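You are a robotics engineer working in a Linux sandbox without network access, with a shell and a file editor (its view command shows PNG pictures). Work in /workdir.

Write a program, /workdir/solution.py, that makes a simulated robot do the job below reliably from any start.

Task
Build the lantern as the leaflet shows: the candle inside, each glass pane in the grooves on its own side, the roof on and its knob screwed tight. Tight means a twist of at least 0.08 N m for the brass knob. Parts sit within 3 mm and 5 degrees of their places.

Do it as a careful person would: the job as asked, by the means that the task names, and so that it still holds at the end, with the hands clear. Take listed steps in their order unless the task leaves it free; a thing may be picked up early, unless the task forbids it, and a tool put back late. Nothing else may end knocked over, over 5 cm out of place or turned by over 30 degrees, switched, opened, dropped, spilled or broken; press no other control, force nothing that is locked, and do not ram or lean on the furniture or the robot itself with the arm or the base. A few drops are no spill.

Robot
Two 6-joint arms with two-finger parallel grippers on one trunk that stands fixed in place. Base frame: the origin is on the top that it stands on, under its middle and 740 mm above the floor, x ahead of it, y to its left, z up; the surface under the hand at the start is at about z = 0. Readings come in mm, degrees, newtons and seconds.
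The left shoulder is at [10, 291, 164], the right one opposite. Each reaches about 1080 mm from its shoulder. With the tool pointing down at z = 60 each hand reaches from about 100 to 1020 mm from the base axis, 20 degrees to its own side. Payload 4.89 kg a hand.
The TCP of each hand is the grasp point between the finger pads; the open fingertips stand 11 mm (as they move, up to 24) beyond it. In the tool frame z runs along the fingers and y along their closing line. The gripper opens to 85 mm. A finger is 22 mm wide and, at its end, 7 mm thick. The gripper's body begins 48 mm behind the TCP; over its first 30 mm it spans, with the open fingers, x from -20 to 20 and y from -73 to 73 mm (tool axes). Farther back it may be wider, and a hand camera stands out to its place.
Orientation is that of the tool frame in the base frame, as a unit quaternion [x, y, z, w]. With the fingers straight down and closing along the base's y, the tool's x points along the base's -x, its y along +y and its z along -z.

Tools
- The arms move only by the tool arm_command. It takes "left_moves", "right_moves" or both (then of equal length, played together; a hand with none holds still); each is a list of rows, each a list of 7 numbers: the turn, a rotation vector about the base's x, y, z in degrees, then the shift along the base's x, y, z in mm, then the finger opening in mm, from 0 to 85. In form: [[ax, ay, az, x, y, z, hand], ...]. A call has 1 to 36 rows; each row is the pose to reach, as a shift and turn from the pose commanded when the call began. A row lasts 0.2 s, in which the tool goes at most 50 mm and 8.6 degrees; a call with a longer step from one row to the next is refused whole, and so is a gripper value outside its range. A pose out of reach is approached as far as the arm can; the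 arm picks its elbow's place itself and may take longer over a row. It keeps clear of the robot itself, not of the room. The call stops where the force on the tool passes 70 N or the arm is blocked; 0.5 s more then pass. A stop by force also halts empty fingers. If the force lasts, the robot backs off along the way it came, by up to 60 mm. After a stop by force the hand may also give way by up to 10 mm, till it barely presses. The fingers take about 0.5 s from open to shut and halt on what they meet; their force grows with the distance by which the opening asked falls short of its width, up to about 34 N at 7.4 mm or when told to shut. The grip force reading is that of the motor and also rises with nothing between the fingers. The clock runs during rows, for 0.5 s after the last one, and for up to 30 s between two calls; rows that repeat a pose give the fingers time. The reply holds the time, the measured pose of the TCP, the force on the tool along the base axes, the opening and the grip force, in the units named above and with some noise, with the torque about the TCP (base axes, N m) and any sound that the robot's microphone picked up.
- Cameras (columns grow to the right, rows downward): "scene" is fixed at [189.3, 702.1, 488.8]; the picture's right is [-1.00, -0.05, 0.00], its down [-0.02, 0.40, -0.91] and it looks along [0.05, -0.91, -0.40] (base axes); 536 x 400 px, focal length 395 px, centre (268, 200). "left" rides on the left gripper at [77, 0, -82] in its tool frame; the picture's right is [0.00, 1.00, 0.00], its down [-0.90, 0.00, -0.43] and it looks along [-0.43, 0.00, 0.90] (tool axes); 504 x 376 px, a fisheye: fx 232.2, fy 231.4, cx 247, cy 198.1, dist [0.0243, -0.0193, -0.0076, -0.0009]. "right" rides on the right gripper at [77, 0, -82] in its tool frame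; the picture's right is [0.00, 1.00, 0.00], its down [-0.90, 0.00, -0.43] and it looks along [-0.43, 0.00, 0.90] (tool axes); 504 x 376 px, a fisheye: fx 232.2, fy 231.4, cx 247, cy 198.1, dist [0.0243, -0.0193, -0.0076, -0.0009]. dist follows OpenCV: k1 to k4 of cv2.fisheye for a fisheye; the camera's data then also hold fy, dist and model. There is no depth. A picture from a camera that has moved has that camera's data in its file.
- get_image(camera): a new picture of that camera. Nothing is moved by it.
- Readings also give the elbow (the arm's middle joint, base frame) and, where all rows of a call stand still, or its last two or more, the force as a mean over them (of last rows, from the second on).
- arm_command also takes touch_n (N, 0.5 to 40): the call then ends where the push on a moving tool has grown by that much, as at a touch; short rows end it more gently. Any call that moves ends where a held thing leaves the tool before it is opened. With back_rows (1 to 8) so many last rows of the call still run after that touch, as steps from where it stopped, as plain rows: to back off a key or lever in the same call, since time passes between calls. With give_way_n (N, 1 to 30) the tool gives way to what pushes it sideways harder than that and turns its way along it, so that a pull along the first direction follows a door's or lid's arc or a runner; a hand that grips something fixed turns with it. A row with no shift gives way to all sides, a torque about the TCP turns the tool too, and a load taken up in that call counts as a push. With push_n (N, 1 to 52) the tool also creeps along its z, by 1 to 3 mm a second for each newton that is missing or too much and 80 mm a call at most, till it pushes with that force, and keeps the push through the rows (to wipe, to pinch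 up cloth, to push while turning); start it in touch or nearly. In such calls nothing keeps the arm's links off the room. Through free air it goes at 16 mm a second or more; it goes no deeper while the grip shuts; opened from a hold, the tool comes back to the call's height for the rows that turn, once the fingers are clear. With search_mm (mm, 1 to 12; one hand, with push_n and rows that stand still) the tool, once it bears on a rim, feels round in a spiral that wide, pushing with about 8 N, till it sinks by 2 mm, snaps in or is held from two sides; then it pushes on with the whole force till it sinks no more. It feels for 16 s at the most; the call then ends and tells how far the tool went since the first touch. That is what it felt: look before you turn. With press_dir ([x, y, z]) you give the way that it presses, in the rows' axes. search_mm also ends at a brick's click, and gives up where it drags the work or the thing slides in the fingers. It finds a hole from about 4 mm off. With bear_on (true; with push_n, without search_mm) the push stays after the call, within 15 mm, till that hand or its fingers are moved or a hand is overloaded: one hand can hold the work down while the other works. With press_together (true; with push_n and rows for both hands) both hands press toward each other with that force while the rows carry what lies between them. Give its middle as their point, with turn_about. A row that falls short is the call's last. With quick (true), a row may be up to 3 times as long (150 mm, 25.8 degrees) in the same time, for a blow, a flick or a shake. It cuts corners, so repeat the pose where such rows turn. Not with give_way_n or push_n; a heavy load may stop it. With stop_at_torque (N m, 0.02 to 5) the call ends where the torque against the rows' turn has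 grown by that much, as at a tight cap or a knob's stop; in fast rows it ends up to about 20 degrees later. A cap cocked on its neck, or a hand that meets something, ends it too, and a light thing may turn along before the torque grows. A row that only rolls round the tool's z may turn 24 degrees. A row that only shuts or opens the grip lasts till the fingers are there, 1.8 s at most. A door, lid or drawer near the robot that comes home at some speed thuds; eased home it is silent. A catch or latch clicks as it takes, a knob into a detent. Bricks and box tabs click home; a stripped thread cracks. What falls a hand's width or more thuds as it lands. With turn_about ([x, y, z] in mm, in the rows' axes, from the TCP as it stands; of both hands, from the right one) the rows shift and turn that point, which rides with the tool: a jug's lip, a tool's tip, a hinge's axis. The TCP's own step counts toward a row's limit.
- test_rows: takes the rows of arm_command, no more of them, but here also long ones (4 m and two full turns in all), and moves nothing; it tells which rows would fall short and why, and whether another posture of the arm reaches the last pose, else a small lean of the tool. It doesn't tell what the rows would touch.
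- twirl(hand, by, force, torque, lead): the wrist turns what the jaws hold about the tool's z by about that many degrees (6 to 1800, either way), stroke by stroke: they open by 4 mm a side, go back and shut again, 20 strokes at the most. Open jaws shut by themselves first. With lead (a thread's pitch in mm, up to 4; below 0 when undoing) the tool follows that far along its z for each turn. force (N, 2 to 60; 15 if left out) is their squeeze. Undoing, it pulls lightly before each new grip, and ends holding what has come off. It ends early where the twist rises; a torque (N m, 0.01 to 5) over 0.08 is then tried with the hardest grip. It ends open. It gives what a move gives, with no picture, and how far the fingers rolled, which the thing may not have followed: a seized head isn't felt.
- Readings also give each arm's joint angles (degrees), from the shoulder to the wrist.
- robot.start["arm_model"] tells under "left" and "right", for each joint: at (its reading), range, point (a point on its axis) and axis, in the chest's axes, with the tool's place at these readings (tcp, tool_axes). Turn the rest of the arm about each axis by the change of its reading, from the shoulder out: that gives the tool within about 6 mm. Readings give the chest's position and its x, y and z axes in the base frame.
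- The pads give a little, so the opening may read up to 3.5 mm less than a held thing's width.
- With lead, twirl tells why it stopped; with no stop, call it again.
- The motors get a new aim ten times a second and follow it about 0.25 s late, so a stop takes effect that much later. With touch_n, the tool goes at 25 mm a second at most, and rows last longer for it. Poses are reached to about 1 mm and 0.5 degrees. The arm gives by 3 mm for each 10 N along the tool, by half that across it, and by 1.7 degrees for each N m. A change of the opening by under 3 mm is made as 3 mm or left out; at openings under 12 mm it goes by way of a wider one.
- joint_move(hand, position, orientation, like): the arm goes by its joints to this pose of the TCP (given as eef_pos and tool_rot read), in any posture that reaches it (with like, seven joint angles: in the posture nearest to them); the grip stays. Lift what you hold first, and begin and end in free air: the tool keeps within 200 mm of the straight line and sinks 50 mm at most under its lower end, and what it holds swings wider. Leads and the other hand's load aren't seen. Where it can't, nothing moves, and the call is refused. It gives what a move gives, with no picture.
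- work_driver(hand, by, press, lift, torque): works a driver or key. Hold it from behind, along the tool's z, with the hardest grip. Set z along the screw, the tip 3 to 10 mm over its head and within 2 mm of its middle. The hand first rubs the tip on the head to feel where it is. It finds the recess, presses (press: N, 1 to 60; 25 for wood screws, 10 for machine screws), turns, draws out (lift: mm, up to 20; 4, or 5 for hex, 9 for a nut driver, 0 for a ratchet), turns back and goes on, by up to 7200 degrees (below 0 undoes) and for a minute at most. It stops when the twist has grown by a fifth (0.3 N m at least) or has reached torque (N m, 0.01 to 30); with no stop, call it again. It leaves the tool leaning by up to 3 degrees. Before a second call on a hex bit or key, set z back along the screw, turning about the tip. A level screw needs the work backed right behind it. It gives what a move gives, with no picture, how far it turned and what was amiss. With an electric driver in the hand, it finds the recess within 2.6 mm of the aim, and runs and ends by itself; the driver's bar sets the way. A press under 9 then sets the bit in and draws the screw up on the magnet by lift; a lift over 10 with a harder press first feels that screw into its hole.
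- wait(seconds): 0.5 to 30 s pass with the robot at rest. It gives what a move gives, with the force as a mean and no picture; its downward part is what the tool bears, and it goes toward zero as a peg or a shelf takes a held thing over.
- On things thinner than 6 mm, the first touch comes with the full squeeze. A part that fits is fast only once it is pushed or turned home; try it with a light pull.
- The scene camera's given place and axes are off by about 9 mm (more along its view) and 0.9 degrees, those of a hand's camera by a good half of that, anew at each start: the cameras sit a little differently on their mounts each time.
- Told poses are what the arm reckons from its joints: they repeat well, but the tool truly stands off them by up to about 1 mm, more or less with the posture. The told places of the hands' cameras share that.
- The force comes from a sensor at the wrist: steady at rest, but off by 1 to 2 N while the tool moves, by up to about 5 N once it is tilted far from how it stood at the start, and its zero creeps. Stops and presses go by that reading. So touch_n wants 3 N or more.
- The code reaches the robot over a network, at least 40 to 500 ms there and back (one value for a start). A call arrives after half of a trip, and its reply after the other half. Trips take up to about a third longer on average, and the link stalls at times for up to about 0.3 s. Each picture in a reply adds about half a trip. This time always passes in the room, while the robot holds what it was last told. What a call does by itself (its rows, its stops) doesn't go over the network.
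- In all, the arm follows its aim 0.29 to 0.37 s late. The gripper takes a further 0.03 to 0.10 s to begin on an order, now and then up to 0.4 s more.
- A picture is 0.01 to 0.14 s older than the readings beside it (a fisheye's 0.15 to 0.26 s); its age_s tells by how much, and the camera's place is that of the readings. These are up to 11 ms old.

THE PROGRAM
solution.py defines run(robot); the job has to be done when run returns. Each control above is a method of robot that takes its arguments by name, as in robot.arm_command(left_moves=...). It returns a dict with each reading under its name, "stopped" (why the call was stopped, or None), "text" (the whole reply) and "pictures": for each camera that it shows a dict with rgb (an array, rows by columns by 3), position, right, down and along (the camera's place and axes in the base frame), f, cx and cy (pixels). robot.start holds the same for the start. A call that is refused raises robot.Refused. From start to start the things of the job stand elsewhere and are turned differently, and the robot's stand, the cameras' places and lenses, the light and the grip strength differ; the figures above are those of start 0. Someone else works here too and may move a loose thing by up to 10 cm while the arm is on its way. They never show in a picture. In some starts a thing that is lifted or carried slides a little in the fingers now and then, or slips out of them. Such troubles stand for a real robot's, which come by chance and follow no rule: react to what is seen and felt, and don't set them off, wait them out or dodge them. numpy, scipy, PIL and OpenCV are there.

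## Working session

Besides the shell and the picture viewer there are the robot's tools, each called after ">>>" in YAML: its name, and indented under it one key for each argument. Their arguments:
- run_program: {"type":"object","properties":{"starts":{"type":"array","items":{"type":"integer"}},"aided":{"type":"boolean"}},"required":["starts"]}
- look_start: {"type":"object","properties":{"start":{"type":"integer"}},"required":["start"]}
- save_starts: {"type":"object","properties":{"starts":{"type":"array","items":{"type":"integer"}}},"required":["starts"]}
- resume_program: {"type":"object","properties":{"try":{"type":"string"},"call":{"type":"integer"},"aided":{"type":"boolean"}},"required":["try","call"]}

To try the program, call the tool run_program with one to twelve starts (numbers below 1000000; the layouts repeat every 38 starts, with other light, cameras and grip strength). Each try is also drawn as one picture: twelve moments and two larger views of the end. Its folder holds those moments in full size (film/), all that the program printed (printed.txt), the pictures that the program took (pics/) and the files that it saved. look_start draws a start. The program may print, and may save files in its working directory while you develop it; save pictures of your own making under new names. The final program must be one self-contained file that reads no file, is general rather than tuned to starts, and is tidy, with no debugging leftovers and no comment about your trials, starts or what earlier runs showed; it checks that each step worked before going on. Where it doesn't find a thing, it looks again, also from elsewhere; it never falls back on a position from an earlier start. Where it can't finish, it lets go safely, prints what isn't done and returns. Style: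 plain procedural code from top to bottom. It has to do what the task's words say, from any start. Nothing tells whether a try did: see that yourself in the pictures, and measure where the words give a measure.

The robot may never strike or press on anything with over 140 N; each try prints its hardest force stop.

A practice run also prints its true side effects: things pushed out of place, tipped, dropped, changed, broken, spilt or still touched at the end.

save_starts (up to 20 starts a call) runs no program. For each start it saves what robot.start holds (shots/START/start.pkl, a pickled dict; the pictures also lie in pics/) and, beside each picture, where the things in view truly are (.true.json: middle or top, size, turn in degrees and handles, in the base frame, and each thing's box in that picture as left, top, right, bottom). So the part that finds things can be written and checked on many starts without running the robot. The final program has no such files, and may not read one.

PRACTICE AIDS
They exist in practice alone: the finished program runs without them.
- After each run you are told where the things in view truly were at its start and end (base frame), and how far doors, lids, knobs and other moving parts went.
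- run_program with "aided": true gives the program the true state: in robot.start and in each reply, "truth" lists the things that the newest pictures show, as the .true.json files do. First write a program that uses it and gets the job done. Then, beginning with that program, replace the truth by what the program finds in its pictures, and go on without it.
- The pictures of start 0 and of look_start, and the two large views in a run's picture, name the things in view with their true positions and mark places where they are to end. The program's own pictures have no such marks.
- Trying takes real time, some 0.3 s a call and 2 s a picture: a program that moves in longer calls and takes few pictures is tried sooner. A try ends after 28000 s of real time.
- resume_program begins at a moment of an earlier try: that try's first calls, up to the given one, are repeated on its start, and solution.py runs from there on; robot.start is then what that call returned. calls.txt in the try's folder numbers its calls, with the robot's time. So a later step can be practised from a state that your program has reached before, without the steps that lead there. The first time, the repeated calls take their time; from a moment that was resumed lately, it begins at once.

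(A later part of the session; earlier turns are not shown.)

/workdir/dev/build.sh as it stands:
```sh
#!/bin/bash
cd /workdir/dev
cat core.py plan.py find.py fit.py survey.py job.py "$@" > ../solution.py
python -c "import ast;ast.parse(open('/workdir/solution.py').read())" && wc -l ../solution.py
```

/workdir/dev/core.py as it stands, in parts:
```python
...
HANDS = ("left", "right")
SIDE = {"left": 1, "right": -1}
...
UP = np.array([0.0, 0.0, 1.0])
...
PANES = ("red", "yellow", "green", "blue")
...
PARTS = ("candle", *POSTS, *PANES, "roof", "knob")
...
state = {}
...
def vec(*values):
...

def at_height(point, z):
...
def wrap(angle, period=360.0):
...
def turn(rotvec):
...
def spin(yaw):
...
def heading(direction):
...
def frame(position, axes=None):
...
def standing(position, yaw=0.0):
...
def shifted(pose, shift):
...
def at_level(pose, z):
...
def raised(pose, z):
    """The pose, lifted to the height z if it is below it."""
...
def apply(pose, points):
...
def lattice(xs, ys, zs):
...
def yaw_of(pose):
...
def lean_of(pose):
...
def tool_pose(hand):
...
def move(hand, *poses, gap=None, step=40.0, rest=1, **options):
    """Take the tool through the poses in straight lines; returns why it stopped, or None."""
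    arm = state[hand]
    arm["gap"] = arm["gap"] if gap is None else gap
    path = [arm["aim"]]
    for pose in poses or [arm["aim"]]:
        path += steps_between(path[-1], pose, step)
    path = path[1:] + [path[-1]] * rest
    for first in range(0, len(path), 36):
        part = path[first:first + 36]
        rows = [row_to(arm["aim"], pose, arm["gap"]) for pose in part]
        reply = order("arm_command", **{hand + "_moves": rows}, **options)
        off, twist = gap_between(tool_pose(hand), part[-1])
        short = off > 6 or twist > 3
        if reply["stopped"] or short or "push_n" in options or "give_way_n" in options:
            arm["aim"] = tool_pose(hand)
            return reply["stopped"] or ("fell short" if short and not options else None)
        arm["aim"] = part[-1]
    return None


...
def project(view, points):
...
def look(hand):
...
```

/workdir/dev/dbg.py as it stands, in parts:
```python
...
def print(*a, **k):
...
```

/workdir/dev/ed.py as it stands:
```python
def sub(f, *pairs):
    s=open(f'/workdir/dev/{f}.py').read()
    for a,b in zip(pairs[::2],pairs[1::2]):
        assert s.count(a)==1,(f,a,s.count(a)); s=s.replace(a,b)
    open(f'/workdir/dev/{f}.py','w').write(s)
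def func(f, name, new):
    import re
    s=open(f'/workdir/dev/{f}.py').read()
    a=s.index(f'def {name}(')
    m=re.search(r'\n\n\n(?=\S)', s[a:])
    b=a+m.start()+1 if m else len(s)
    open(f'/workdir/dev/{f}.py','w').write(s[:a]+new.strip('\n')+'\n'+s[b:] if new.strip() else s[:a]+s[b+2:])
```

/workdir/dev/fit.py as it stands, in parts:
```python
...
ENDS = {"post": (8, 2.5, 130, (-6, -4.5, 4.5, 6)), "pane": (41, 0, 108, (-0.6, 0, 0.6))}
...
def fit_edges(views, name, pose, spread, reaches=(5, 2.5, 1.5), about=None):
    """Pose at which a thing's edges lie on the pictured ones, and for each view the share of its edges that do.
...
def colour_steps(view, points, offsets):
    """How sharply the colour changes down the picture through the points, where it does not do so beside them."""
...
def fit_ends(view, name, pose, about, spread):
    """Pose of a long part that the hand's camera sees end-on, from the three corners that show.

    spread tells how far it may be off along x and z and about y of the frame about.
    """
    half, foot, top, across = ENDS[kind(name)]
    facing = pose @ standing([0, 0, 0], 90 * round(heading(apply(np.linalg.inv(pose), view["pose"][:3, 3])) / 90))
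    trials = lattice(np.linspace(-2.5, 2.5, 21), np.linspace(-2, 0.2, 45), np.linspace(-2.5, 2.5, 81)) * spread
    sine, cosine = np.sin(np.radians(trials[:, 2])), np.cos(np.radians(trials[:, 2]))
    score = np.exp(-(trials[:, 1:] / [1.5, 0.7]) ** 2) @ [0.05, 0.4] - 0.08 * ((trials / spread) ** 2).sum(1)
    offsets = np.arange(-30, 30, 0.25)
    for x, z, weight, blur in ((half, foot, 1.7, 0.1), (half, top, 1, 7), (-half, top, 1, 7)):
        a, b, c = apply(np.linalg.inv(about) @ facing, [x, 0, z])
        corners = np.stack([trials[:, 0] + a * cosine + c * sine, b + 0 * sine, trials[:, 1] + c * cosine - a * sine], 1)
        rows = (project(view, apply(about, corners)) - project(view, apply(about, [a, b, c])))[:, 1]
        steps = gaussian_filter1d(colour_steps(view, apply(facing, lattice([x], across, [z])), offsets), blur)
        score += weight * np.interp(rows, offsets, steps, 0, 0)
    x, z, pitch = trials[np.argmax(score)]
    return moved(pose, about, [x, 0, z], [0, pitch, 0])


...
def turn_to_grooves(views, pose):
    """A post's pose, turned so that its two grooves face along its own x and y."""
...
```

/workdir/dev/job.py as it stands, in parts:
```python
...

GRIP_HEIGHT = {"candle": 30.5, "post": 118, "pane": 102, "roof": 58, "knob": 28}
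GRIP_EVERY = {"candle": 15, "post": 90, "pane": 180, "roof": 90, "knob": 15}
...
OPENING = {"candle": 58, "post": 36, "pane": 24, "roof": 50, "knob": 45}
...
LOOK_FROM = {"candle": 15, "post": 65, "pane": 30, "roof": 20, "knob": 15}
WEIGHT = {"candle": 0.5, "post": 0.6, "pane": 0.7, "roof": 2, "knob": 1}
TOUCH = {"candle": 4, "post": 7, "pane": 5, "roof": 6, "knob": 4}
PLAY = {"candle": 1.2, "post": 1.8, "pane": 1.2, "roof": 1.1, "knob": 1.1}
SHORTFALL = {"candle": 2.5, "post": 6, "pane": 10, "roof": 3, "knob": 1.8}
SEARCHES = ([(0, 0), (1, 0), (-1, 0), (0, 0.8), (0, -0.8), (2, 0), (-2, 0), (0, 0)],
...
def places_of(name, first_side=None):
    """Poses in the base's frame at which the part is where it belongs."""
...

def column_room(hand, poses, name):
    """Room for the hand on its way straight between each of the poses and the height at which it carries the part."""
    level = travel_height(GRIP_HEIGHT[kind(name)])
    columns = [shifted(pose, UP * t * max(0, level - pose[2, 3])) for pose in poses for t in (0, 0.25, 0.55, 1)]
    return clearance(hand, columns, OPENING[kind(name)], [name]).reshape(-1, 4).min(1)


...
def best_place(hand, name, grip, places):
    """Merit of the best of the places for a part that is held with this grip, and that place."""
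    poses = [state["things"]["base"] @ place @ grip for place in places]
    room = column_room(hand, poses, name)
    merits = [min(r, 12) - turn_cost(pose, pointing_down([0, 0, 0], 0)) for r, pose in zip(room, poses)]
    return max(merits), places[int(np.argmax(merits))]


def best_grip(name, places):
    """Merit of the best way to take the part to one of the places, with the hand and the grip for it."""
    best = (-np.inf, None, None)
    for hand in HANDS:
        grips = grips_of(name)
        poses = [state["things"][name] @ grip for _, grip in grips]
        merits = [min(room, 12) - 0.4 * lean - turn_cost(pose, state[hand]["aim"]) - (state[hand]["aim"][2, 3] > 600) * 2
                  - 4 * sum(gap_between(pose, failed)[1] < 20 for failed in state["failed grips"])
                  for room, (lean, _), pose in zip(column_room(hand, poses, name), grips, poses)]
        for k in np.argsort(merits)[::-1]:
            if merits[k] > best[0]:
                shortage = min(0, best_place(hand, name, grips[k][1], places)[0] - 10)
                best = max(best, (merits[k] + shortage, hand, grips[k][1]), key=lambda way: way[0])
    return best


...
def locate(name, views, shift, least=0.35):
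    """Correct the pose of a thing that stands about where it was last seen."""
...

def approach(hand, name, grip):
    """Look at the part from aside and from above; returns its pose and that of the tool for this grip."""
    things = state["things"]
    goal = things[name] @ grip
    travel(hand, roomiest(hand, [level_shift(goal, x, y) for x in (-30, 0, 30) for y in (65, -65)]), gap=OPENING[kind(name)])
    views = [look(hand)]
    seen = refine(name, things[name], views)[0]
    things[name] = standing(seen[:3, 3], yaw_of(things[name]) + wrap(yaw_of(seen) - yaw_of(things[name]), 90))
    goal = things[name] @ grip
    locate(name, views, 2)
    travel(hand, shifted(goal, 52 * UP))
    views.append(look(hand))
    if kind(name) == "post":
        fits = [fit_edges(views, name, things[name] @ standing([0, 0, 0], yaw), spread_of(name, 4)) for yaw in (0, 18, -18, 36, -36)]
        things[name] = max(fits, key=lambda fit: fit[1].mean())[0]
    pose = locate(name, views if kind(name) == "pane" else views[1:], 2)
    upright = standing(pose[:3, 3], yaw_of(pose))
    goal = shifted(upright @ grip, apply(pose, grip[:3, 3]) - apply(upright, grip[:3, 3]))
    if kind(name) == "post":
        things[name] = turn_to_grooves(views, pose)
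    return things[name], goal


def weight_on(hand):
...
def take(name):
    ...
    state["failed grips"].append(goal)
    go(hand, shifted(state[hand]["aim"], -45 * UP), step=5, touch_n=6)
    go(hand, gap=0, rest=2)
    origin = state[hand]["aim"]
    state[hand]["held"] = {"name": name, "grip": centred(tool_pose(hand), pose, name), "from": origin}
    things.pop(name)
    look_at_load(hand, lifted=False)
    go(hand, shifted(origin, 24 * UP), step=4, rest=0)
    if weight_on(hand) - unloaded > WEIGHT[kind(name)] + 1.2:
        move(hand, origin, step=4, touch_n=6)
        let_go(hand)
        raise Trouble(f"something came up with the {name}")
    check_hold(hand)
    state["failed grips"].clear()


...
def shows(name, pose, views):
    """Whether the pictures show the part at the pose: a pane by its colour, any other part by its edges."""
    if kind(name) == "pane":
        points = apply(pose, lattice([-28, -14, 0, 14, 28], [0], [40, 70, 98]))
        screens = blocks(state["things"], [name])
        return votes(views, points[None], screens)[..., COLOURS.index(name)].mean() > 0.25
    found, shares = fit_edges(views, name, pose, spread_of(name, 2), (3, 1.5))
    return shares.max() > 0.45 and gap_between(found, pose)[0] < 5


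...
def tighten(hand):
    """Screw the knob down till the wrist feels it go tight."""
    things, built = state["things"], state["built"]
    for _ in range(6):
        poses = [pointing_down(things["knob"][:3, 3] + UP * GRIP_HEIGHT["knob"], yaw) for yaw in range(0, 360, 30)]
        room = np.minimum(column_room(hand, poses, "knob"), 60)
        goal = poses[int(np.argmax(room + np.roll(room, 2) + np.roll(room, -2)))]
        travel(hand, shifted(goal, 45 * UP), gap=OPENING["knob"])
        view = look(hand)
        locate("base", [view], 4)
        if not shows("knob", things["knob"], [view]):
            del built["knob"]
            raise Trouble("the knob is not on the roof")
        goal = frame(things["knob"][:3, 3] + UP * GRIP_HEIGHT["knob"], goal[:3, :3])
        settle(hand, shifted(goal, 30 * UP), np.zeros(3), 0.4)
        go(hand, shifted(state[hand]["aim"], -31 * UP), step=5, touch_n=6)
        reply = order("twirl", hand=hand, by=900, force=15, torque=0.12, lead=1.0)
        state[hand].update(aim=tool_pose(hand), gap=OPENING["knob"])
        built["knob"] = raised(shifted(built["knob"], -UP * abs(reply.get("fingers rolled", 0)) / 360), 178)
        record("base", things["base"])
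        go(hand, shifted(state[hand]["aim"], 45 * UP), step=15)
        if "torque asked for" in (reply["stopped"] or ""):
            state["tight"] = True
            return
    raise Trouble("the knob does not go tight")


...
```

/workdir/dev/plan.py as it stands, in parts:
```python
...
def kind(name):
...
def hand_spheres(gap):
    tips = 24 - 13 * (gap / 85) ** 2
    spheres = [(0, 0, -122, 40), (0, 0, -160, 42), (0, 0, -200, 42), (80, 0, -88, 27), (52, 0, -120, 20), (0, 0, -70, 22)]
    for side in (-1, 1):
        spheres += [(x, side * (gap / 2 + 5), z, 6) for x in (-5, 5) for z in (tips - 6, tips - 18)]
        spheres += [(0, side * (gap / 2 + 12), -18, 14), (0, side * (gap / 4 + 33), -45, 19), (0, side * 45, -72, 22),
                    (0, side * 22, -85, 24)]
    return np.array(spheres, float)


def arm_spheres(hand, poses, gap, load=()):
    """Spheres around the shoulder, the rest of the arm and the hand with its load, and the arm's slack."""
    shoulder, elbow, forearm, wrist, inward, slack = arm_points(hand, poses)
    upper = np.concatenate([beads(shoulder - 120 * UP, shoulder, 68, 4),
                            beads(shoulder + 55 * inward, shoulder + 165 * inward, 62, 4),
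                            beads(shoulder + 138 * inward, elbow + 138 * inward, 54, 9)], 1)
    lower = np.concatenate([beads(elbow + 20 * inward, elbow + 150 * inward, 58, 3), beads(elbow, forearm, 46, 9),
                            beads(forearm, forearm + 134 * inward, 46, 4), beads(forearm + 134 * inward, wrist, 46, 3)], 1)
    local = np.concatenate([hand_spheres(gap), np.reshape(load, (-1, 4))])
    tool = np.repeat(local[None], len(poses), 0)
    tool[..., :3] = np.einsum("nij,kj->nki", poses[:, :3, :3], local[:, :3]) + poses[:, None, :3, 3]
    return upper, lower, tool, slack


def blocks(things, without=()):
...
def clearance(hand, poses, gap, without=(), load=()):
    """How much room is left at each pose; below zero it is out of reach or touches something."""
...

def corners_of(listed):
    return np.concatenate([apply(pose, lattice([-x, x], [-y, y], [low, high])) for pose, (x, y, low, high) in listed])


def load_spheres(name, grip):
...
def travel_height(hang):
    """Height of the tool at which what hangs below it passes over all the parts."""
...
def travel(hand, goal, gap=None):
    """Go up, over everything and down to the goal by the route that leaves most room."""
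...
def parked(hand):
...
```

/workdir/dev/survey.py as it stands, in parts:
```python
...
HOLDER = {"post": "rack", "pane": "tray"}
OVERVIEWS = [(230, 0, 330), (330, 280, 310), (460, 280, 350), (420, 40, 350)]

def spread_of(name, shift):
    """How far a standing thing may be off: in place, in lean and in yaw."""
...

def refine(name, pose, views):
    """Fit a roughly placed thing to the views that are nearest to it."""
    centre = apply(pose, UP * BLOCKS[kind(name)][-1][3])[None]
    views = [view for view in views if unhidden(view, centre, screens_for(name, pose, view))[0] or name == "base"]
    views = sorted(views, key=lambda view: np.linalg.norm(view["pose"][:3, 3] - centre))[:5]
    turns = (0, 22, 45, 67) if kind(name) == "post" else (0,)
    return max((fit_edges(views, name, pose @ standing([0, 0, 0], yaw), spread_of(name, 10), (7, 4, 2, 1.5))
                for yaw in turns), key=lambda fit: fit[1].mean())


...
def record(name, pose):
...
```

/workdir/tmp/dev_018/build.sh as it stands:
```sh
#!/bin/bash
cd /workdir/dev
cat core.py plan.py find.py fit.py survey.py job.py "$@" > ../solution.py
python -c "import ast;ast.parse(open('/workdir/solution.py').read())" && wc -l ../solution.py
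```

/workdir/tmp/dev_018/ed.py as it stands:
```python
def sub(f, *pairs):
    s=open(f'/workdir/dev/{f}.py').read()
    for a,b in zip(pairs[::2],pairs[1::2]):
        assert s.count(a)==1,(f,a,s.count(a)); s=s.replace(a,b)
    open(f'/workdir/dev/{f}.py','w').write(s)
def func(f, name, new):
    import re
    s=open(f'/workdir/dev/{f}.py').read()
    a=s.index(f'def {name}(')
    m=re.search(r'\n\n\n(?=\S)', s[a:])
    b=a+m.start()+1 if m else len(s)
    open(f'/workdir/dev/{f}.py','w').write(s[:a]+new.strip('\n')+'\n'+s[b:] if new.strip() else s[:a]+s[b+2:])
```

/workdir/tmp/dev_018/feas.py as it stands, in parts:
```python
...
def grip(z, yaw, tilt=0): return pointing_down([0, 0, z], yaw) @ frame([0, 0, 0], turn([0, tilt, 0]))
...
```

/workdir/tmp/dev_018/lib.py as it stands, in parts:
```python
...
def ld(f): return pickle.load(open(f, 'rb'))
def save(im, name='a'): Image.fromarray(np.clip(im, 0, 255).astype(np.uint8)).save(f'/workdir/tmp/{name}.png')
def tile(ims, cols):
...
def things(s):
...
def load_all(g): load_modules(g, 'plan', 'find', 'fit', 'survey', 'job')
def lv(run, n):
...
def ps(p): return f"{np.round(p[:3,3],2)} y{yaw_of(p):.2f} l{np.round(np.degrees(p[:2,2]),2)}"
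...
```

View /workdir/tmp/a.png

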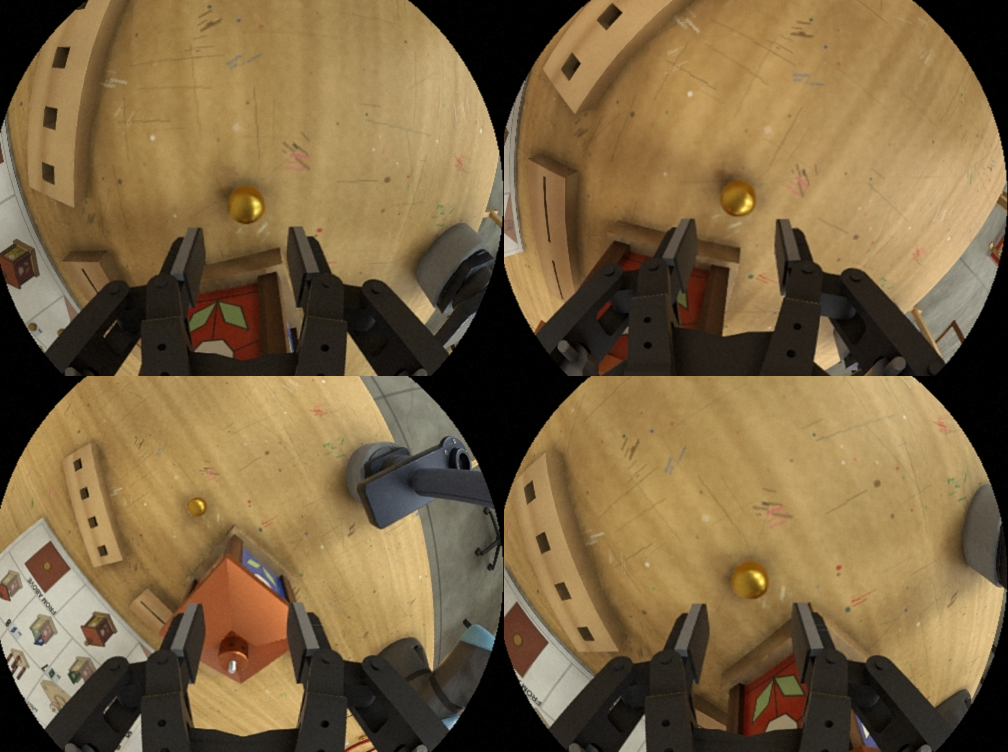

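```bash
cd /workdir; cat > dev/t.py <<'E'
from lib import *
load_all(globals())
for n in (129,130):
    v=lv('027_start68',n); T=v['tool']; print(v['hand'],ps(T), 'roof',ps(state['things']['roof']))
    c=corners_of(blocks({'roof':state['things']['roof']})[:1]); print(apply(np.linalg.inv(at_level(T,53)),c)[1::2])
ims=[np.array(Image.open(f'/workdir/shots/{s}/pics/000_scene.png').convert('RGB')) for s in (0,3,5,8)]
save(tile([cv2.resize(i[:260,:400],None,fx=1.6,fy=1.6,interpolation=cv2.INTER_CUBIC) for i in ims],2))
E
python dev/t.py; awk '/^\[660\] TAKE knob/{p=1} p' runs/027_start68/log.txt | head -8 | cut -c1-200; ls runs/027_start68/film | head -20
```

```text
left [247.  -85.6  80.2] y-120.33 l[-0.06  0.04] roof [257.57  38.19 125.  ] y107.13 l[0. 0.]
[[-115.83  -31.27  -86.03]
 [ -27.41   49.86  -85.93]
 [-196.96   57.15  -85.91]
 [-108.54  138.28  -85.81]]
left [245.9 -85.8  27.8] y-120.34 l[-0.07  0.03] roof [257.57  38.19 125.  ] y107.13 l[0. 0.]
[[-116.54  -32.11  -86.06]
 [ -28.11   49.01  -85.95]
 [-197.66   56.31  -85.97]
 [-109.23  137.43  -85.85]]
[660] TAKE knob cpu 128
[660]   plan knob 8.7 left lean 0
[664]   found knob score 0.71 moved 0.8 q0.80 [246.96 -84.91   0.  ] y0.00 l[0. 0.] | err [-0.   1.1  0. ] yaw 0.0 tilt 0
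[664]   fit knob v[128] s2 q[0.81] d[-0.01 -0.01  0.  ] r[0. 0. 0.] [246.95 -84.92   0.  ] y0.00 l[0. 0.] | err [-0.1  1.1  0. ] yaw 0.0 tilt 0
[668]   fit knob v[129] s2 q[0.92] d[-0.6  -0.53  0.  ] r[0. 0. 0.] [246.35 -85.45   0.  ] y0.00 l[0. 0.] | err [-0.7  0.5  0. ] yaw 0.0 tilt 0
[670]   weight -0.0
[674]   fit knob v[130] s1.2 q[0.58] d[-0.22  0.12 -0.13] r[-0. -0. -0.] [245.9  -85.24  -0.13] y-0.08 l[0.09 0.02] | err [-1.1  0.8 -0.1] yaw 0.0 tilt 0
[674]   fit knob v[130] s1.2 q[0.58] d[-0.14  0.28 -0.1 ] r[-0. -0. -0.] [245.98 -85.08  -0.4 ] y-0.08 l[0.1  0.02] | err [-1.   0.9 -0.4] yaw 0.0 tilt 0
00_0s.png
01_45s.png
02_84s.png
03_154s.png
04_219s.png
05_303s.png
06_378s.png
07_520s.png
08_733s.png
09_907s.png
10_1060s.png
11_1283s.png
```

View /workdir/tmp/a.png

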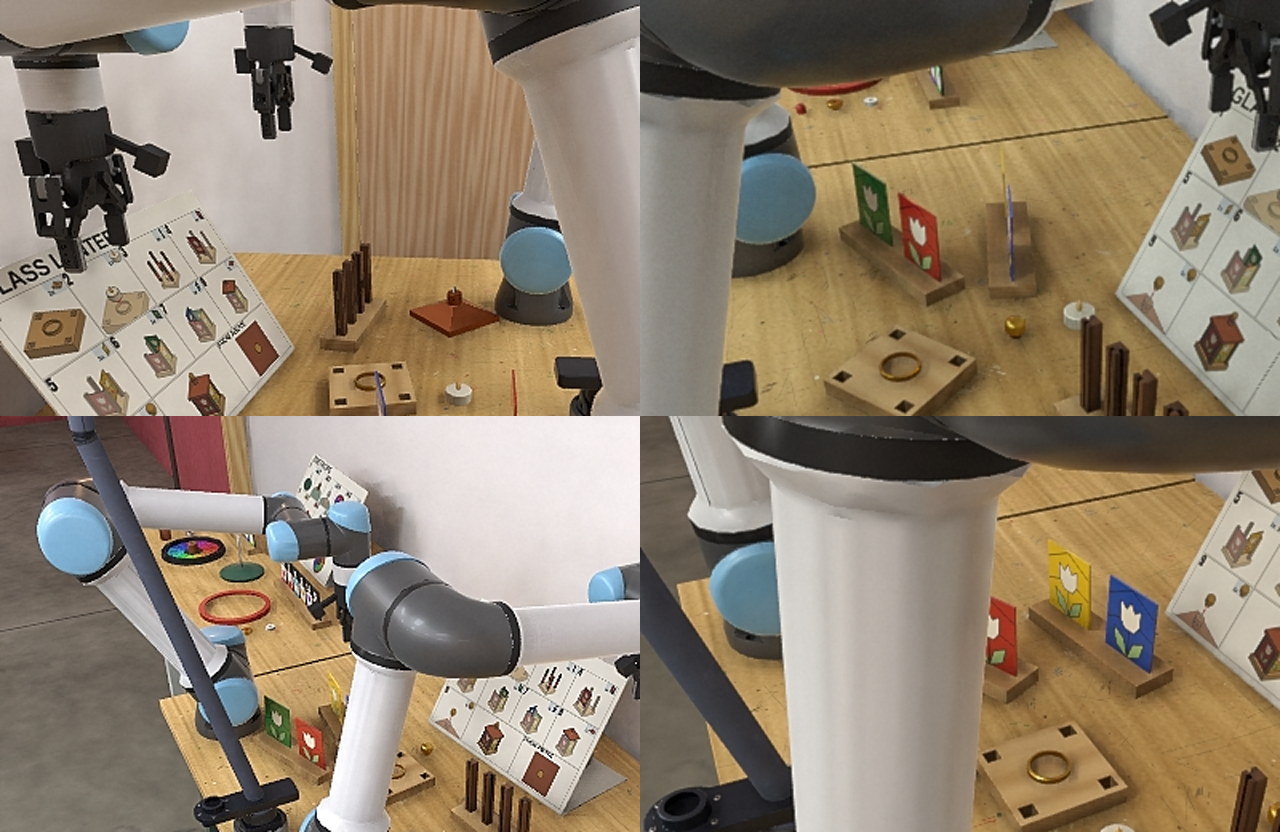

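```bash
cd /workdir; for s in 62 67 68; do grep -B4 -E "(blue|yellow) is not where" runs/027_start$s/log.txt | cut -c1-220; done; grep -A30 "FIND" runs/027_start71/log.txt | grep -E "green|red|yellow|blue" | head -9 | cut -c1-200; cat dev/ends.py; cat dev/mkends.py | head -30
```

```text
[364]   plan blue 11.6 right lean 0
[368]   found blue score 0.81 moved 4.1 q0.90 [400.01 135.55   6.17] y90.57 l[4.07 0.02] | err [-0.2 -0.4  0. ] yaw -0.4 tilt 3
[368]   fit blue v[69] s2 q[0.4] d[-0.22 -0.79  0.  ] r[ 0.03 -0.   -0.05] [400.8  135.34   6.17] y90.52 l[0.03 0.  ] | err [-3.2 -0.7  0.2] yaw -0.5 tilt 3
[372]   fit blue v[69, 70] s2 q[0.5  0.31] d[ 0.3  -0.05 -0.  ] r[ 1.52 -0.   -0.02] [400.85 135.64   6.17] y90.50 l[1.55 0.01] | err [-1.7 -0.3  0.2] yaw -0.5 tilt 3
[372] PRINT At the blue: the blue is not where it was.
[373]   plan blue 11.4 right lean 0
[377]   found blue score 0.83 moved 1.7 q0.43 [345.41 179.82   6.03] y100.85 l[ 0.1  -0.12] | err [3.5 1.7 0. ] yaw 6.8 tilt 0
[377]   fit blue v[67] s2 q[0.44] d[-0.11  0.02  0.  ] r[ 0.06 -0.   -0.08] [345.41 179.71   6.03] y100.76 l[0.06 0.01] | err [3.5 1.7 0. ] yaw 6.8 tilt 0
[381]   fit blue v[67, 68] s2 q[0.44 0.23] d[ 0.04 -0.24 -0.  ] r[-0.47 -0.   -0.67] [345.64 179.79   6.03] y100.09 l[-0.4  -0.07] | err [3.3 1.7 0. ] yaw 6.1 tilt 0
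[381] PRINT At the blue: the blue is not where it was.
[374]   plan yellow 11.3 left lean 0
[378]   found yellow score 0.64 moved 4.0 q0.75 [395.6  138.39   6.03] y96.56 l[-1.21 -0.14] | err [-0.5 -0.7  0. ] yaw -0.4 tilt 2
[378]   fit yellow v[74] s2 q[0.6] d[-0.09 -2.3   0.  ] r[-0.15 -0.    0.5 ] [397.89 138.56   6.03] y97.06 l[-0.14 -0.02] | err [ 2.8 -0.5  0. ] yaw 0.1 tilt 2
[382]   fit yellow v[74, 75] s2 q[0.49 0.3 ] d[0.2  1.41 0.  ] r[ 0.16  0.   -2.04] [396.47 138.59   6.02] y95.02 l[ 0.02 -0.  ] | err [ 1.5 -0.4  0. ] yaw -2.0 tilt 2
[382] PRINT At the yellow: the yellow is not where it was.
[68]   found red score 0.43 moved 3.4 q0.77 [206.66 296.84   6.  ] y99.06 l[1.4  0.23] | err [-0.   0.1 -0. ] yaw 0.1 tilt 2
[68]   found yellow score 0.76 moved 7.9 q0.76 [371.59 292.08   6.  ] y93.78 l[-1.82 -0.14] | err [-2.1 -4.1 -0. ] yaw -0.2 tilt 2
[68]   found green score 0.31 moved 10.4 q0.15 [179.64 342.31   6.  ] y62.42 l[-0.5  0.3] | err [-28.8  45.6  -0. ] yaw -36.6 tilt 2
[68]   found green score 0.30 moved 0.8 q0.15 [163.75 396.71   6.  ] y150.99 l[-0.73 -1.44] | err [-27.9 -14.6  -0. ] yaw -38.0 tilt 2
[68]   found green score 0.30 moved 4.5 q0.18 [212.18 410.37   6.  ] y61.92 l[ 0.63 -0.39] | err [21.8  0.  -0. ] yaw -37.1 tilt 2
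[68]   found blue score 0.76 moved 4.6 q0.84 [379.92 181.77   6.  ] y93.95 l[2.45 0.19] | err [-0.8 -0.  -0. ] yaw -0.0 tilt 2
[68] missing ['green']
[365]   found green score 0.43 moved 4.3 q0.81 [191.91 409.79   6.  ] y98.08 l[-0.05 -0.01] | err [-0.1 -0.2 -0. ] yaw -0.9 tilt 0
[365]   found blue score 0.43 moved 5.9 q0.85 [377.45 181.61   6.  ] y93.64 l[-3.27 -0.1 ] | err [ 0.4 -0.5 -0.1] yaw 0.6 tilt 3
from lib import *
import sys,os
load_all(globals())
TN = {'post': 'grooved post', 'pane': 'glass pane'}
H={'post': 65, 'pane': 54}
errs=[]
for pat in sys.argv[1:]:
  for d in sorted(glob.glob(f'/workdir/runs/{pat}_start*')):
    grip={}
    for f in sorted(glob.glob(d+'/v*.pkl')):
        v=ld(f)
        if not v['load']: continue
        (name,pose),=v['load'].items()
        if kind(name) not in TN: continue
        state.update(v.pop('state')); hand=v['hand']
        lifted = not(abs(pose[2,3]-6)<2 or pose[2,3]<1)
        if lifted and name in grip: v['load'][name]=v['tool']@np.linalg.inv(grip[name])
        look=lambda h:v; check_hold=lambda h:None
        before=v['load'][name]
        look_at_load(hand,lifted); grip[name]=state[hand]['held']['grip']; pose=v['load'][name]
        c=apply(pose,UP*H[kind(name)])
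        T=[t for t in v['truth'] or [] if t['name']==TN[kind(name)]]
        if not T or not lifted: continue
        t=min(T,key=lambda t:np.linalg.norm(c-t['centre']))
        if np.linalg.norm(c-t['centre'])>25: continue
        e=(c-t['centre'])@v['tool'][:3,:3]; dt=lean_of(pose)-t['tilt']
        errs.append([*e,dt])
        if abs(e[0])>1.6 or abs(e[2])>2 or abs(dt)>1.3: print(os.path.basename(d),v['id'],name,'err',e,'tilt',round(lean_of(pose),1),t['tilt'],'moved',(c-apply(before,UP*H[kind(name)]))@v['tool'][:3,:3])
errs=np.array(errs); print(len(errs),np.median(errs,0),np.percentile(np.abs(errs),[50,90],0))
from lib import *
import sys,os
load_all(globals())
TN = {'post': 'grooved post', 'pane': 'glass pane'}
H={'post': 65, 'pane': 54}
D=[]
for pat in sys.argv[1:]:
  for d in sorted(glob.glob(f'/workdir/runs/{pat}_start*')):
    first={}; count={}
    for f in sorted(glob.glob(d+'/v*.pkl')):
        v=ld(f); st=v.pop('state')
        if not v['load']: continue
        (name,pose),=v['load'].items()
        if kind(name) not in TN: continue
        if abs(pose[2,3]-6)<2: first[name]=None; count[name]=0; v0=v; continue
        if name not in first: continue
        if first[name] is None: first[name]=st[v['hand']]['held']['grip']
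        count[name]+=1
        if count[name]>2: continue
        pose=v['tool']@np.linalg.inv(first[name]); c=apply(pose,UP*H[kind(name)])
        T=[t for t in v['truth'] or [] if t['name']==TN[kind(name)]]
        if not T: continue
        t=min(T,key=lambda t:np.linalg.norm(c-t['centre']))
        e=(t['centre']-c)
        if np.linalg.norm(e[:2])>2.5 or abs(t['tilt']-lean_of(pose))>1.2: print('skip',d[-7:],v['id'],name,e,t['tilt'],round(lean_of(pose),1)); continue
        if abs(e[2])>1.5: pose=shifted(pose,e[2]*UP)
        v.pop('picture'); v['truth']=None
        D.append((os.path.basename(d),name,v,pose,e[2]))
pickle.dump(D,open('/workdir/tmp/ends.pkl','wb')); print(len(D))
```

```bash
cd /workdir; python dev/mkends.py 022 023 027 | tail -22; cat > dev/t.py <<'E'
from lib import *
load_all(globals())
D=ld('/workdir/tmp/ends.pkl')
def make(lowest,pz,hold,wf=1.7):
  def fit_ends(view, name, pose, about, spread):
    half, foot, top, across = ENDS[kind(name)]
    facing = pose @ standing([0, 0, 0], 90 * round(heading(apply(np.linalg.inv(pose), view["pose"][:3, 3])) / 90))
    trials = lattice(np.linspace(-2.5, 2.5, 11), np.arange(lowest, 0.2, 0.06), np.linspace(-2.5, 2.5, 61)) * spread
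    sine, cosine = np.sin(np.radians(trials[:, 2])), np.cos(np.radians(trials[:, 2]))
    score = np.exp(-(trials[:, 1:] / [1.5, 0.7]) ** 2) @ [hold, 0.4] - 0.08 * ((trials / spread)[:,::2] ** 2).sum(1) - pz*np.abs(trials[:,1]/spread[1])
    offsets = np.arange(-70, 70, 0.25)
    for x, z, weight, blur in ((half, foot, wf, 0.1), (half, top, 1, 7), (-half, top, 1, 7)):
        a, b, c = apply(np.linalg.inv(about) @ facing, [x, 0, z])
        corners = np.stack([trials[:, 0] + a * cosine + c * sine, b + 0 * sine, trials[:, 1] + c * cosine - a * sine], 1)
        rows = (project(view, apply(about, corners)) - project(view, apply(about, [a, b, c])))[:, 1]
        steps = gaussian_filter1d(colour_steps(view, apply(facing, lattice([x], across, [z])), offsets), blur)
        score += weight * np.interp(rows, offsets, steps, 0, 0)
    return trials[np.argmax(score)]
  return fit_ends
for args in ((-4.5,0.05,0.05),(-4.5,0.1,0.05)):
    f=make(*args); bad=[];E=[]
    for run,name,v,pose,dz in D:
        dz=dz*(abs(dz)>1.5); prior=shifted(pose,-dz*UP); across=v['tool'][:3,1]
        pads = frame(apply(prior, UP * (GRIP_HEIGHT[kind(name)] - 10)), np.stack([np.cross(across, UP), across, UP], 1))
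        r=f(v,name,prior,pads,vec(0.4,6,2.5)); E.append([r[1]-dz,r[2]])
        if abs(r[1]-dz)>2.5 or abs(r[2])>1.3 or dz<-9: bad.append(f"{run[1:3]}_{run[-2:]} {name}#{v['id']} dz{dz:.1f} -> {np.round(r,1)}")
    print(args,len(D),np.percentile(np.abs(E),[50,90],0).ravel()); print('\n'.join(bad))
E
python dev/t.py
```

```text
skip start58 28 post 1 [-10.46   0.83   1.26] 19 0.3
skip start58 29 post 1 [-19.83   2.51   0.96] 24 13.2
skip start58 69 yellow [-2.27  1.08 -8.17] 0 0.5
skip start58 81 blue [-2.49  0.43  0.04] 0 0.1
skip start58 82 blue [-2.8   0.73  0.24] 0 0.2
skip start67 28 post 1 [2.47 1.28 0.23] 0 0.1
skip start67 29 post 1 [2.47 0.98 0.21] 1 0.8
skip start67 58 yellow [-0.88  2.44  0.63] 0 0.5
418
(-4.5, 0.05, 0.05) 418 [0.36 0.21 1.21 0.42]
22_51 post 3#41 dz0.0 -> [ 0.  -0.  -1.5]
22_51 yellow#58 dz0.0 -> [ 0.  -9.4  0. ]
22_51 yellow#59 dz-5.7 -> [  0.2 -13.3  -0.2]
22_51 blue#70 dz0.0 -> [  0.2 -15.5  -0.2]
27_56 post 2#35 dz-0.0 -> [ 0.  -0.   2.3]
27_56 red#65 dz0.0 -> [-0.2 -2.5  0.2]
27_56 red#66 dz-0.0 -> [-0.2 -2.9  0.2]
27_56 yellow#71 dz-6.3 -> [  0.  -11.9   0. ]
27_56 green#77 dz-15.7 -> [ -0.2 -17.6   0.2]
27_56 green#78 dz-15.2 -> [ -0.2 -17.3   0. ]
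27_58 yellow#70 dz-7.4 -> [ -0.2 -10.8   0.2]
27_62 red#54 dz0.0 -> [-0.4 -2.5  0.2]
27_62 yellow#60 dz-0.0 -> [-0.2 -3.6  0.2]
27_62 yellow#61 dz0.0 -> [-0.2 -2.9  0. ]
27_65 post 2#35 dz-0.0 -> [ 0.   1.1 -1.5]
27_65 red#52 dz0.0 -> [-0.2 -2.5  0.2]
27_65 yellow#58 dz-5.0 -> [ 0.  -9.7  0. ]
27_65 yellow#59 dz-4.5 -> [-0.2 -7.6  0. ]
27_65 green#65 dz0.0 -> [-0.2 -2.5  0.2]
27_65 blue#71 dz-4.0 -> [-0.2 -6.8  0. ]
27_67 yellow#59 dz0.0 -> [ 0.  -8.6  0. ]
27_68 post 1#29 dz0.0 -> [-0.2  0.7 -1.7]
27_68 post 3#40 dz-11.6 -> [  0.2 -11.9  -0.6]
27_68 post 3#41 dz-11.9 -> [  0.2 -11.5  -0.6]
27_70 post 1#28 dz-2.6 -> [ 0.2  0.4 -0.4]
27_70 red#52 dz-22.4 -> [ -0.2 -27.    0.2]
27_70 red#53 dz-21.9 -> [  0. -23.   0.]
27_71 yellow#58 dz0.0 -> [ 0.  -3.6  0. ]
27_71 yellow#59 dz-0.0 -> [  0.  -11.2  -0.2]
(-4.5, 0.1, 0.05) 418 [0.36 0.21 1.09 0.42]
22_51 post 3#41 dz0.0 -> [ 0.  -0.  -1.5]
27_56 post 2#35 dz-0.0 -> [ 0.  -0.   2.3]
27_56 red#66 dz-0.0 -> [-0.2 -2.5  0.2]
27_56 yellow#71 dz-6.3 -> [  0.  -11.9   0. ]
27_56 green#77 dz-15.7 -> [ -0.2 -17.6   0.2]
27_56 green#78 dz-15.2 -> [ -0.2 -16.2   0.2]
27_58 yellow#70 dz-7.4 -> [ -0.2 -10.8   0.2]
27_62 red#54 dz0.0 -> [-0.4 -2.5  0.2]
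27_62 yellow#61 dz0.0 -> [-0.2 -2.9  0. ]
27_65 post 2#35 dz-0.0 -> [ 0.   1.1 -1.5]
27_65 red#52 dz0.0 -> [-0.2 -2.5  0.2]
27_65 yellow#58 dz-5.0 -> [-0.2 -8.6  0. ]
27_65 yellow#59 dz-4.5 -> [-0.2 -7.6  0. ]
27_65 green#65 dz0.0 -> [-0.2 -2.5  0.2]
27_65 blue#71 dz-4.0 -> [-0.2 -6.5  0. ]
27_67 yellow#59 dz0.0 -> [ 0.  -8.6  0. ]
27_68 post 1#29 dz0.0 -> [-0.2  0.7 -1.7]
27_68 post 3#40 dz-11.6 -> [ 0.  -5.8  0. ]
27_68 post 3#41 dz-11.9 -> [  0.2 -11.5  -0.6]
27_70 post 1#28 dz-2.6 -> [ 0.2  0.4 -0.4]
27_70 red#52 dz-22.4 -> [ -0.2 -27.    0.2]
27_70 red#53 dz-21.9 -> [ -0.2 -22.7   0. ]
27_71 yellow#58 dz0.0 -> [ 0.  -3.6  0. ]
```

```bash
cd /workdir/dev; cat > t.py <<'E'
from ed import *
sub('core','''        if reply["stopped"] or short or "push_n" in options or "give_way_n" in options:
            arm["aim"] = tool_pose(hand)
            return reply["stopped"] or ("fell short" if short and not options else None)
''','''        if reply["stopped"] or short:
            arm["aim"] = tool_pose(hand)
            return reply["stopped"] or "it fell short"
''')
sub('plan','''    for side in (-1, 1):
        spheres +=''','''    spheres += [(-44, y, -96, 20) for y in (-18, 0, 18)]
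    for side in (-1, 1):
        spheres +=''',
'''def corners_of(listed):
    return np.concatenate([apply(pose, lattice([-x, x], [-y, y], [low, high])) for pose, (x, y, low, high) in listed])
''','''def corners_of(listed):
    """The corners of blocks and the middles of their upper and lower edges."""
    return np.concatenate([apply(pose, lattice([-x, 0, x], [-y, 0, y], [low, high])) for pose, (x, y, low, high) in listed])
''')
sub('fit','''    trials = lattice(np.linspace(-2.5, 2.5, 21), np.linspace(-2, 0.2, 45), np.linspace(-2.5, 2.5, 81)) * spread
''','''    trials = lattice(np.linspace(-2.5, 2.5, 15), np.linspace(-4.8, 0.2, 76), np.linspace(-2.5, 2.5, 61)) * spread
''','''    score = np.exp(-(trials[:, 1:] / [1.5, 0.7]) ** 2) @ [0.05, 0.4] - 0.08 * ((trials / spread) ** 2).sum(1)
    offsets = np.arange(-30, 30, 0.25)
''','''    score = np.exp(-(trials[:, 1:] / [1.5, 0.7]) ** 2) @ [0.05, 0.4] - np.abs(trials / spread) ** [2, 1, 2] @ [0.08, 0.1, 0.08]
    offsets = np.arange(-70, 70, 0.25)
''')
sub('survey','''    turns = (0, 22, 45, 67) if kind(name) == "post" else (0,)
    return max((fit_edges(views, name, pose @ standing([0, 0, 0], yaw), spread_of(name, 10), (7, 4, 2, 1.5))
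                for yaw in turns), key=lambda fit: fit[1].mean())
''','''    return best_fit(views, name, pose, 10, (7, 4, 2, 1.5))
''','''def refine(name''','''def best_fit(views, name, pose, shift, reaches=(5, 2.5, 1.5)):
    """The best of the fits that begin a little to the sides of the pose or turned from it."""
    starts = [pose @ standing([0, y, 0], yaw) for y, yaw in FIRST_GUESSES.get(kind(name), [(0, 0)])]
    return max((fit_edges(views, name, start, spread_of(name, shift), reaches) for start in starts), key=lambda fit: fit[1].mean())


def refine(name''','''OVERVIEWS =''','''FIRST_GUESSES = {"post": [(0, yaw) for yaw in (0, 18, -18, 36, -36)], "pane": [(0, 0), (4, 0), (-4, 0), (0, 6), (0, -6)]}
OVERVIEWS =''')
sub('job','''{"candle": 30.5, "post": 118, "pane": 102, "roof": 58, "knob": 28}''','''{"candle": 28.5, "post": 110, "pane": 94, "roof": 56, "knob": 26}''',
'SHORTFALL = {"candle": 2.5,','SHORTFALL = {"candle": 4,',
'WEIGHT = {"candle": 0.5, "post": 0.6, "pane": 0.7, "roof": 2, "knob": 1}\n','',
'''    if weight_on(hand) - unloaded > WEIGHT[kind(name)] + 1.2:
''','''    if kind(name) in HOLDER and weight_on(hand) - unloaded > 2.9:
''','''f"something came up with the {name}"''','''f"the {HOLDER[kind(name)]} came up with the {name}"''',
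'''    things[name] = standing(seen[:3, 3], yaw_of(things[name]) + wrap(yaw_of(seen) - yaw_of(things[name]), 90))
    goal = things[name] @ grip
    locate(name, views, 2)
    travel(hand, shifted(goal, 52 * UP))
    views.append(look(hand))
    if kind(name) == "post":
        fits = [fit_edges(views, name, things[name] @ standing([0, 0, 0], yaw), spread_of(name, 4)) for yaw in (0, 18, -18, 36, -36)]
        things[name] = max(fits, key=lambda fit: fit[1].mean())[0]
    pose = locate(name, views if kind(name) == "pane" else views[1:], 2)
    upright = standing(pose[:3, 3], yaw_of(pose))
    goal = shifted(upright @ grip, apply(pose, grip[:3, 3]) - apply(upright, grip[:3, 3]))
    if kind(name) == "post":
        things[name] = turn_to_grooves(views, pose)
    return things[name], goal
''','''    things[name] = seen @ standing([0, 0, 0], 90 * round(wrap(yaw_of(things[name]) - yaw_of(seen)) / 90))
    travel(hand, shifted(upright_grip(locate(name, views, 2), grip), 52 * UP))
    views.append(look(hand))
    if kind(name) in HOLDER:
        things[name] = best_fit(views, name, things[name], 4)[0]
    pose = locate(name, views if kind(name) == "pane" else views[1:], 2)
    if kind(name) == "post":
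        things[name] = turn_to_grooves(views, pose)
    return things[name], upright_grip(pose, grip)
''','''def approach(''','''def upright_grip(pose, grip):
    """The tool's pose for a grip on a part that leans a little: at its place on the part, but not leaning with it."""
    return frame(apply(pose, grip[:3, 3]), spin(yaw_of(pose)) @ grip[:3, :3])


def approach(''','.mean() > 0.25','.mean() > 0.12')
func('job','column_room','''
def column_room(hand, poses, name, grip=None):
    """Room for the hand on its way straight between each of the poses and the height at which it carries the part."""
    level = travel_height(GRIP_HEIGHT[kind(name)])
    columns = np.array([[shifted(pose, UP * t * max(0, level - pose[2, 3])) for t in (0, 0.25, 0.55, 1)] for pose in poses])
    room = clearance(hand, columns.reshape(-1, 4, 4), OPENING[kind(name)], [name])
    if grip is not None:
        room = np.minimum(room, load_room(hand, columns.reshape(-1, 4, 4), load_spheres(name, grip)))
    return room.reshape(-1, 4).min(1)
''')
E
python t.py; sed -n '/^def clearance/,/^def corners/p' plan.py
```

```text
def clearance(hand, poses, gap, without=(), load=()):
    """How much room is left at each pose; below zero it is out of reach or touches something."""
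    upper, lower, tool, slack = arm_spheres(hand, np.array(poses), gap, load)
    neighbour = np.concatenate(arm_spheres(OTHER[hand], parked(OTHER[hand])[None], 85)[:3], 1)
    arm = np.concatenate([upper[:, 4:], lower], 1)
    return np.min([slack, from_blocks(arm, blocks(state["things"]) + STAND) - 4,
                   from_blocks(tool, blocks(state["things"], without) + STAND),
                   from_spheres(tool, upper) - 18, from_spheres(np.concatenate([arm, tool], 1), neighbour) - 20], 0)


def corners_of(listed):
```

```bash
cd /workdir/dev; cat > t.py <<'E'
from ed import *
func('job','column_room','''
def column_room(hand, poses, name, grips):
    """Room for the hand on its way straight between each of the poses and the height at which it carries the part."""
    level, gap = travel_height(GRIP_HEIGHT[kind(name)]), OPENING[kind(name)]
    lower = [shifted(pose, UP * t * max(0, level - pose[2, 3])) for pose in poses for t in (0, 0.25, 0.55)]
    loads = [load_spheres(name, grip) for grip in grips]
    return np.minimum(clearance(hand, lower, gap, [name]).reshape(-1, 3).min(1),
                      clearance(hand, [raised(pose, level) for pose in poses], gap, [name], loads))
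''')
sub('job','room = column_room(hand, poses, name)\n','room = column_room(hand, poses, name, [grip])\n',
'''        merits = [min(room, 12) - 0.4 * lean''','''        rooms = column_room(hand, poses, name, [grip for _, grip in grips])
        merits = [min(room, 12) - 0.4 * lean''','zip(column_room(hand, poses, name), grips, poses)','zip(rooms, grips, poses)',
'column_room(hand, poses, "knob")','column_room(hand, poses, "knob", [])')
sub('plan','''    local = np.concatenate([hand_spheres(gap), np.reshape(load, (-1, 4))])
    tool = np.repeat(local[None], len(poses), 0)
    tool[..., :3] = np.einsum("nij,kj->nki", poses[:, :3, :3], local[:, :3]) + poses[:, None, :3, 3]
''','''    pieces = [hand_spheres(gap)] + ([np.array(load)] if len(load) else [])
    tool = np.concatenate([np.broadcast_to(piece, (len(poses), *piece.shape[-2:])) for piece in pieces], 1)
    tool[..., :3] = np.einsum("nij,nkj->nki", poses[:, :3, :3], tool[..., :3]) + poses[:, None, :3, 3]
''')
E
python t.py; cat > feas2.py <<'E'
from lib import *
load_all(globals())
def world(s):
    T = things(s); W = state['things']={}
    for t in T:
        c, y = vec(*t['centre']), t['yaw']; n = t['name']
        if n == 'lantern base': W['base'] = standing(at_height(c, 0), y)
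        if n == 'battery candle': W['candle'] = standing(at_height(c, 0), y)
        if n == 'brass knob': W['knob'] = standing(at_height(c, 0), y)
        if n == 'copper roof': W['roof'] = standing(at_height(c, 0), y)
        if n == 'post holder':
            R = standing(at_height(c, 0), y)
            for i in range(4): record(f'post {i+1}', standing(apply(R, vec(-72 + 48 * i, 0, 6)), y + 180 + 90 * (i % 2)))
        if n == 'lantern leaflet': W['leaflet'] = standing(c, y) @ frame([0, 0, 0], turn([54, 0, 0]))
    H = sorted([t for t in T if t['name'] == 'pane holder'], key=lambda t: t['centre'][0])
    for i, (t, names) in enumerate(zip(H, (('green', 'red'), ('yellow', 'blue')))):
        R = standing(at_height(t['centre'], 0), t['yaw'])
        for n, x in zip(names, (-57, 57)): record(n, standing(apply(R, vec(x, 0, 6)), t['yaw']))
    return W
if __name__=='__main__':
  for s in range(38):
    state.update({'built':{},'failed grips':[]})
    for h in HANDS: state[h] = {'shoulder': vec(60, 420 * SIDE[h], 164),'aim':parked(h),'held':None}
    W=world(s); out=[]
    for name in PARTS:
        if name not in W: out.append(name+'?'); continue
        if name==PANES[0] or 'first side' not in state and name in PANES:
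            state["first side"] = max(range(4), key=lambda side: min(best_grip(p, places_of(p, side))[0] for p in PANES if p in W))
        m,h,g=best_grip(name,places_of(name)); pl=best_place(h,name,g,places_of(name))[1]
        if m<3: out.append(f'{name}:{m:.0f}{h[0]}{lean_of(g):.0f}')
        state['built'][name]=pl; record('base',W['base'])
    print(s,out)
E
python feas2.py
```

```text
0 ['yellow?', 'blue?', 'roof:-6l0']
1 ['yellow?', 'blue?']
2 ['yellow?', 'blue?']
3 ['yellow?', 'blue?']
4 ['yellow?', 'blue?']
5 ['knob:-2l15']
6 ['yellow?', 'blue?']
7 ['yellow?', 'blue?', 'knob:-4l28']
8 []
9 ['red?', 'yellow?', 'green?', 'blue?']
10 []
11 []
12 ['yellow?', 'blue?']
13 ['green:-2l28', 'knob:-5l28']
14 ['green:-8r28', 'roof:-3r28']
15 ['yellow?', 'blue?']
16 []
17 ['yellow?', 'blue?']
18 ['roof:-4r15']
19 []
20 []
21 ['yellow?', 'blue?']
22 []
23 []
24 ['yellow?', 'blue?']
25 ['yellow?', 'blue?']
26 ['yellow?', 'blue?']
27 ['yellow?', 'blue?', 'knob:-1l15']
28 ['knob:-5l28']
29 ['yellow?', 'blue?', 'knob?']
30 ['candle?', 'yellow?', 'blue?', 'knob:3l15']
31 []
32 []
33 ['yellow?', 'blue?']
34 ['yellow?', 'blue?']
35 ['yellow?', 'blue?']
36 []
37 ['roof:-9r28']
```

```bash
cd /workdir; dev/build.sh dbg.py
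```

```text
1425 ../solution.py
```

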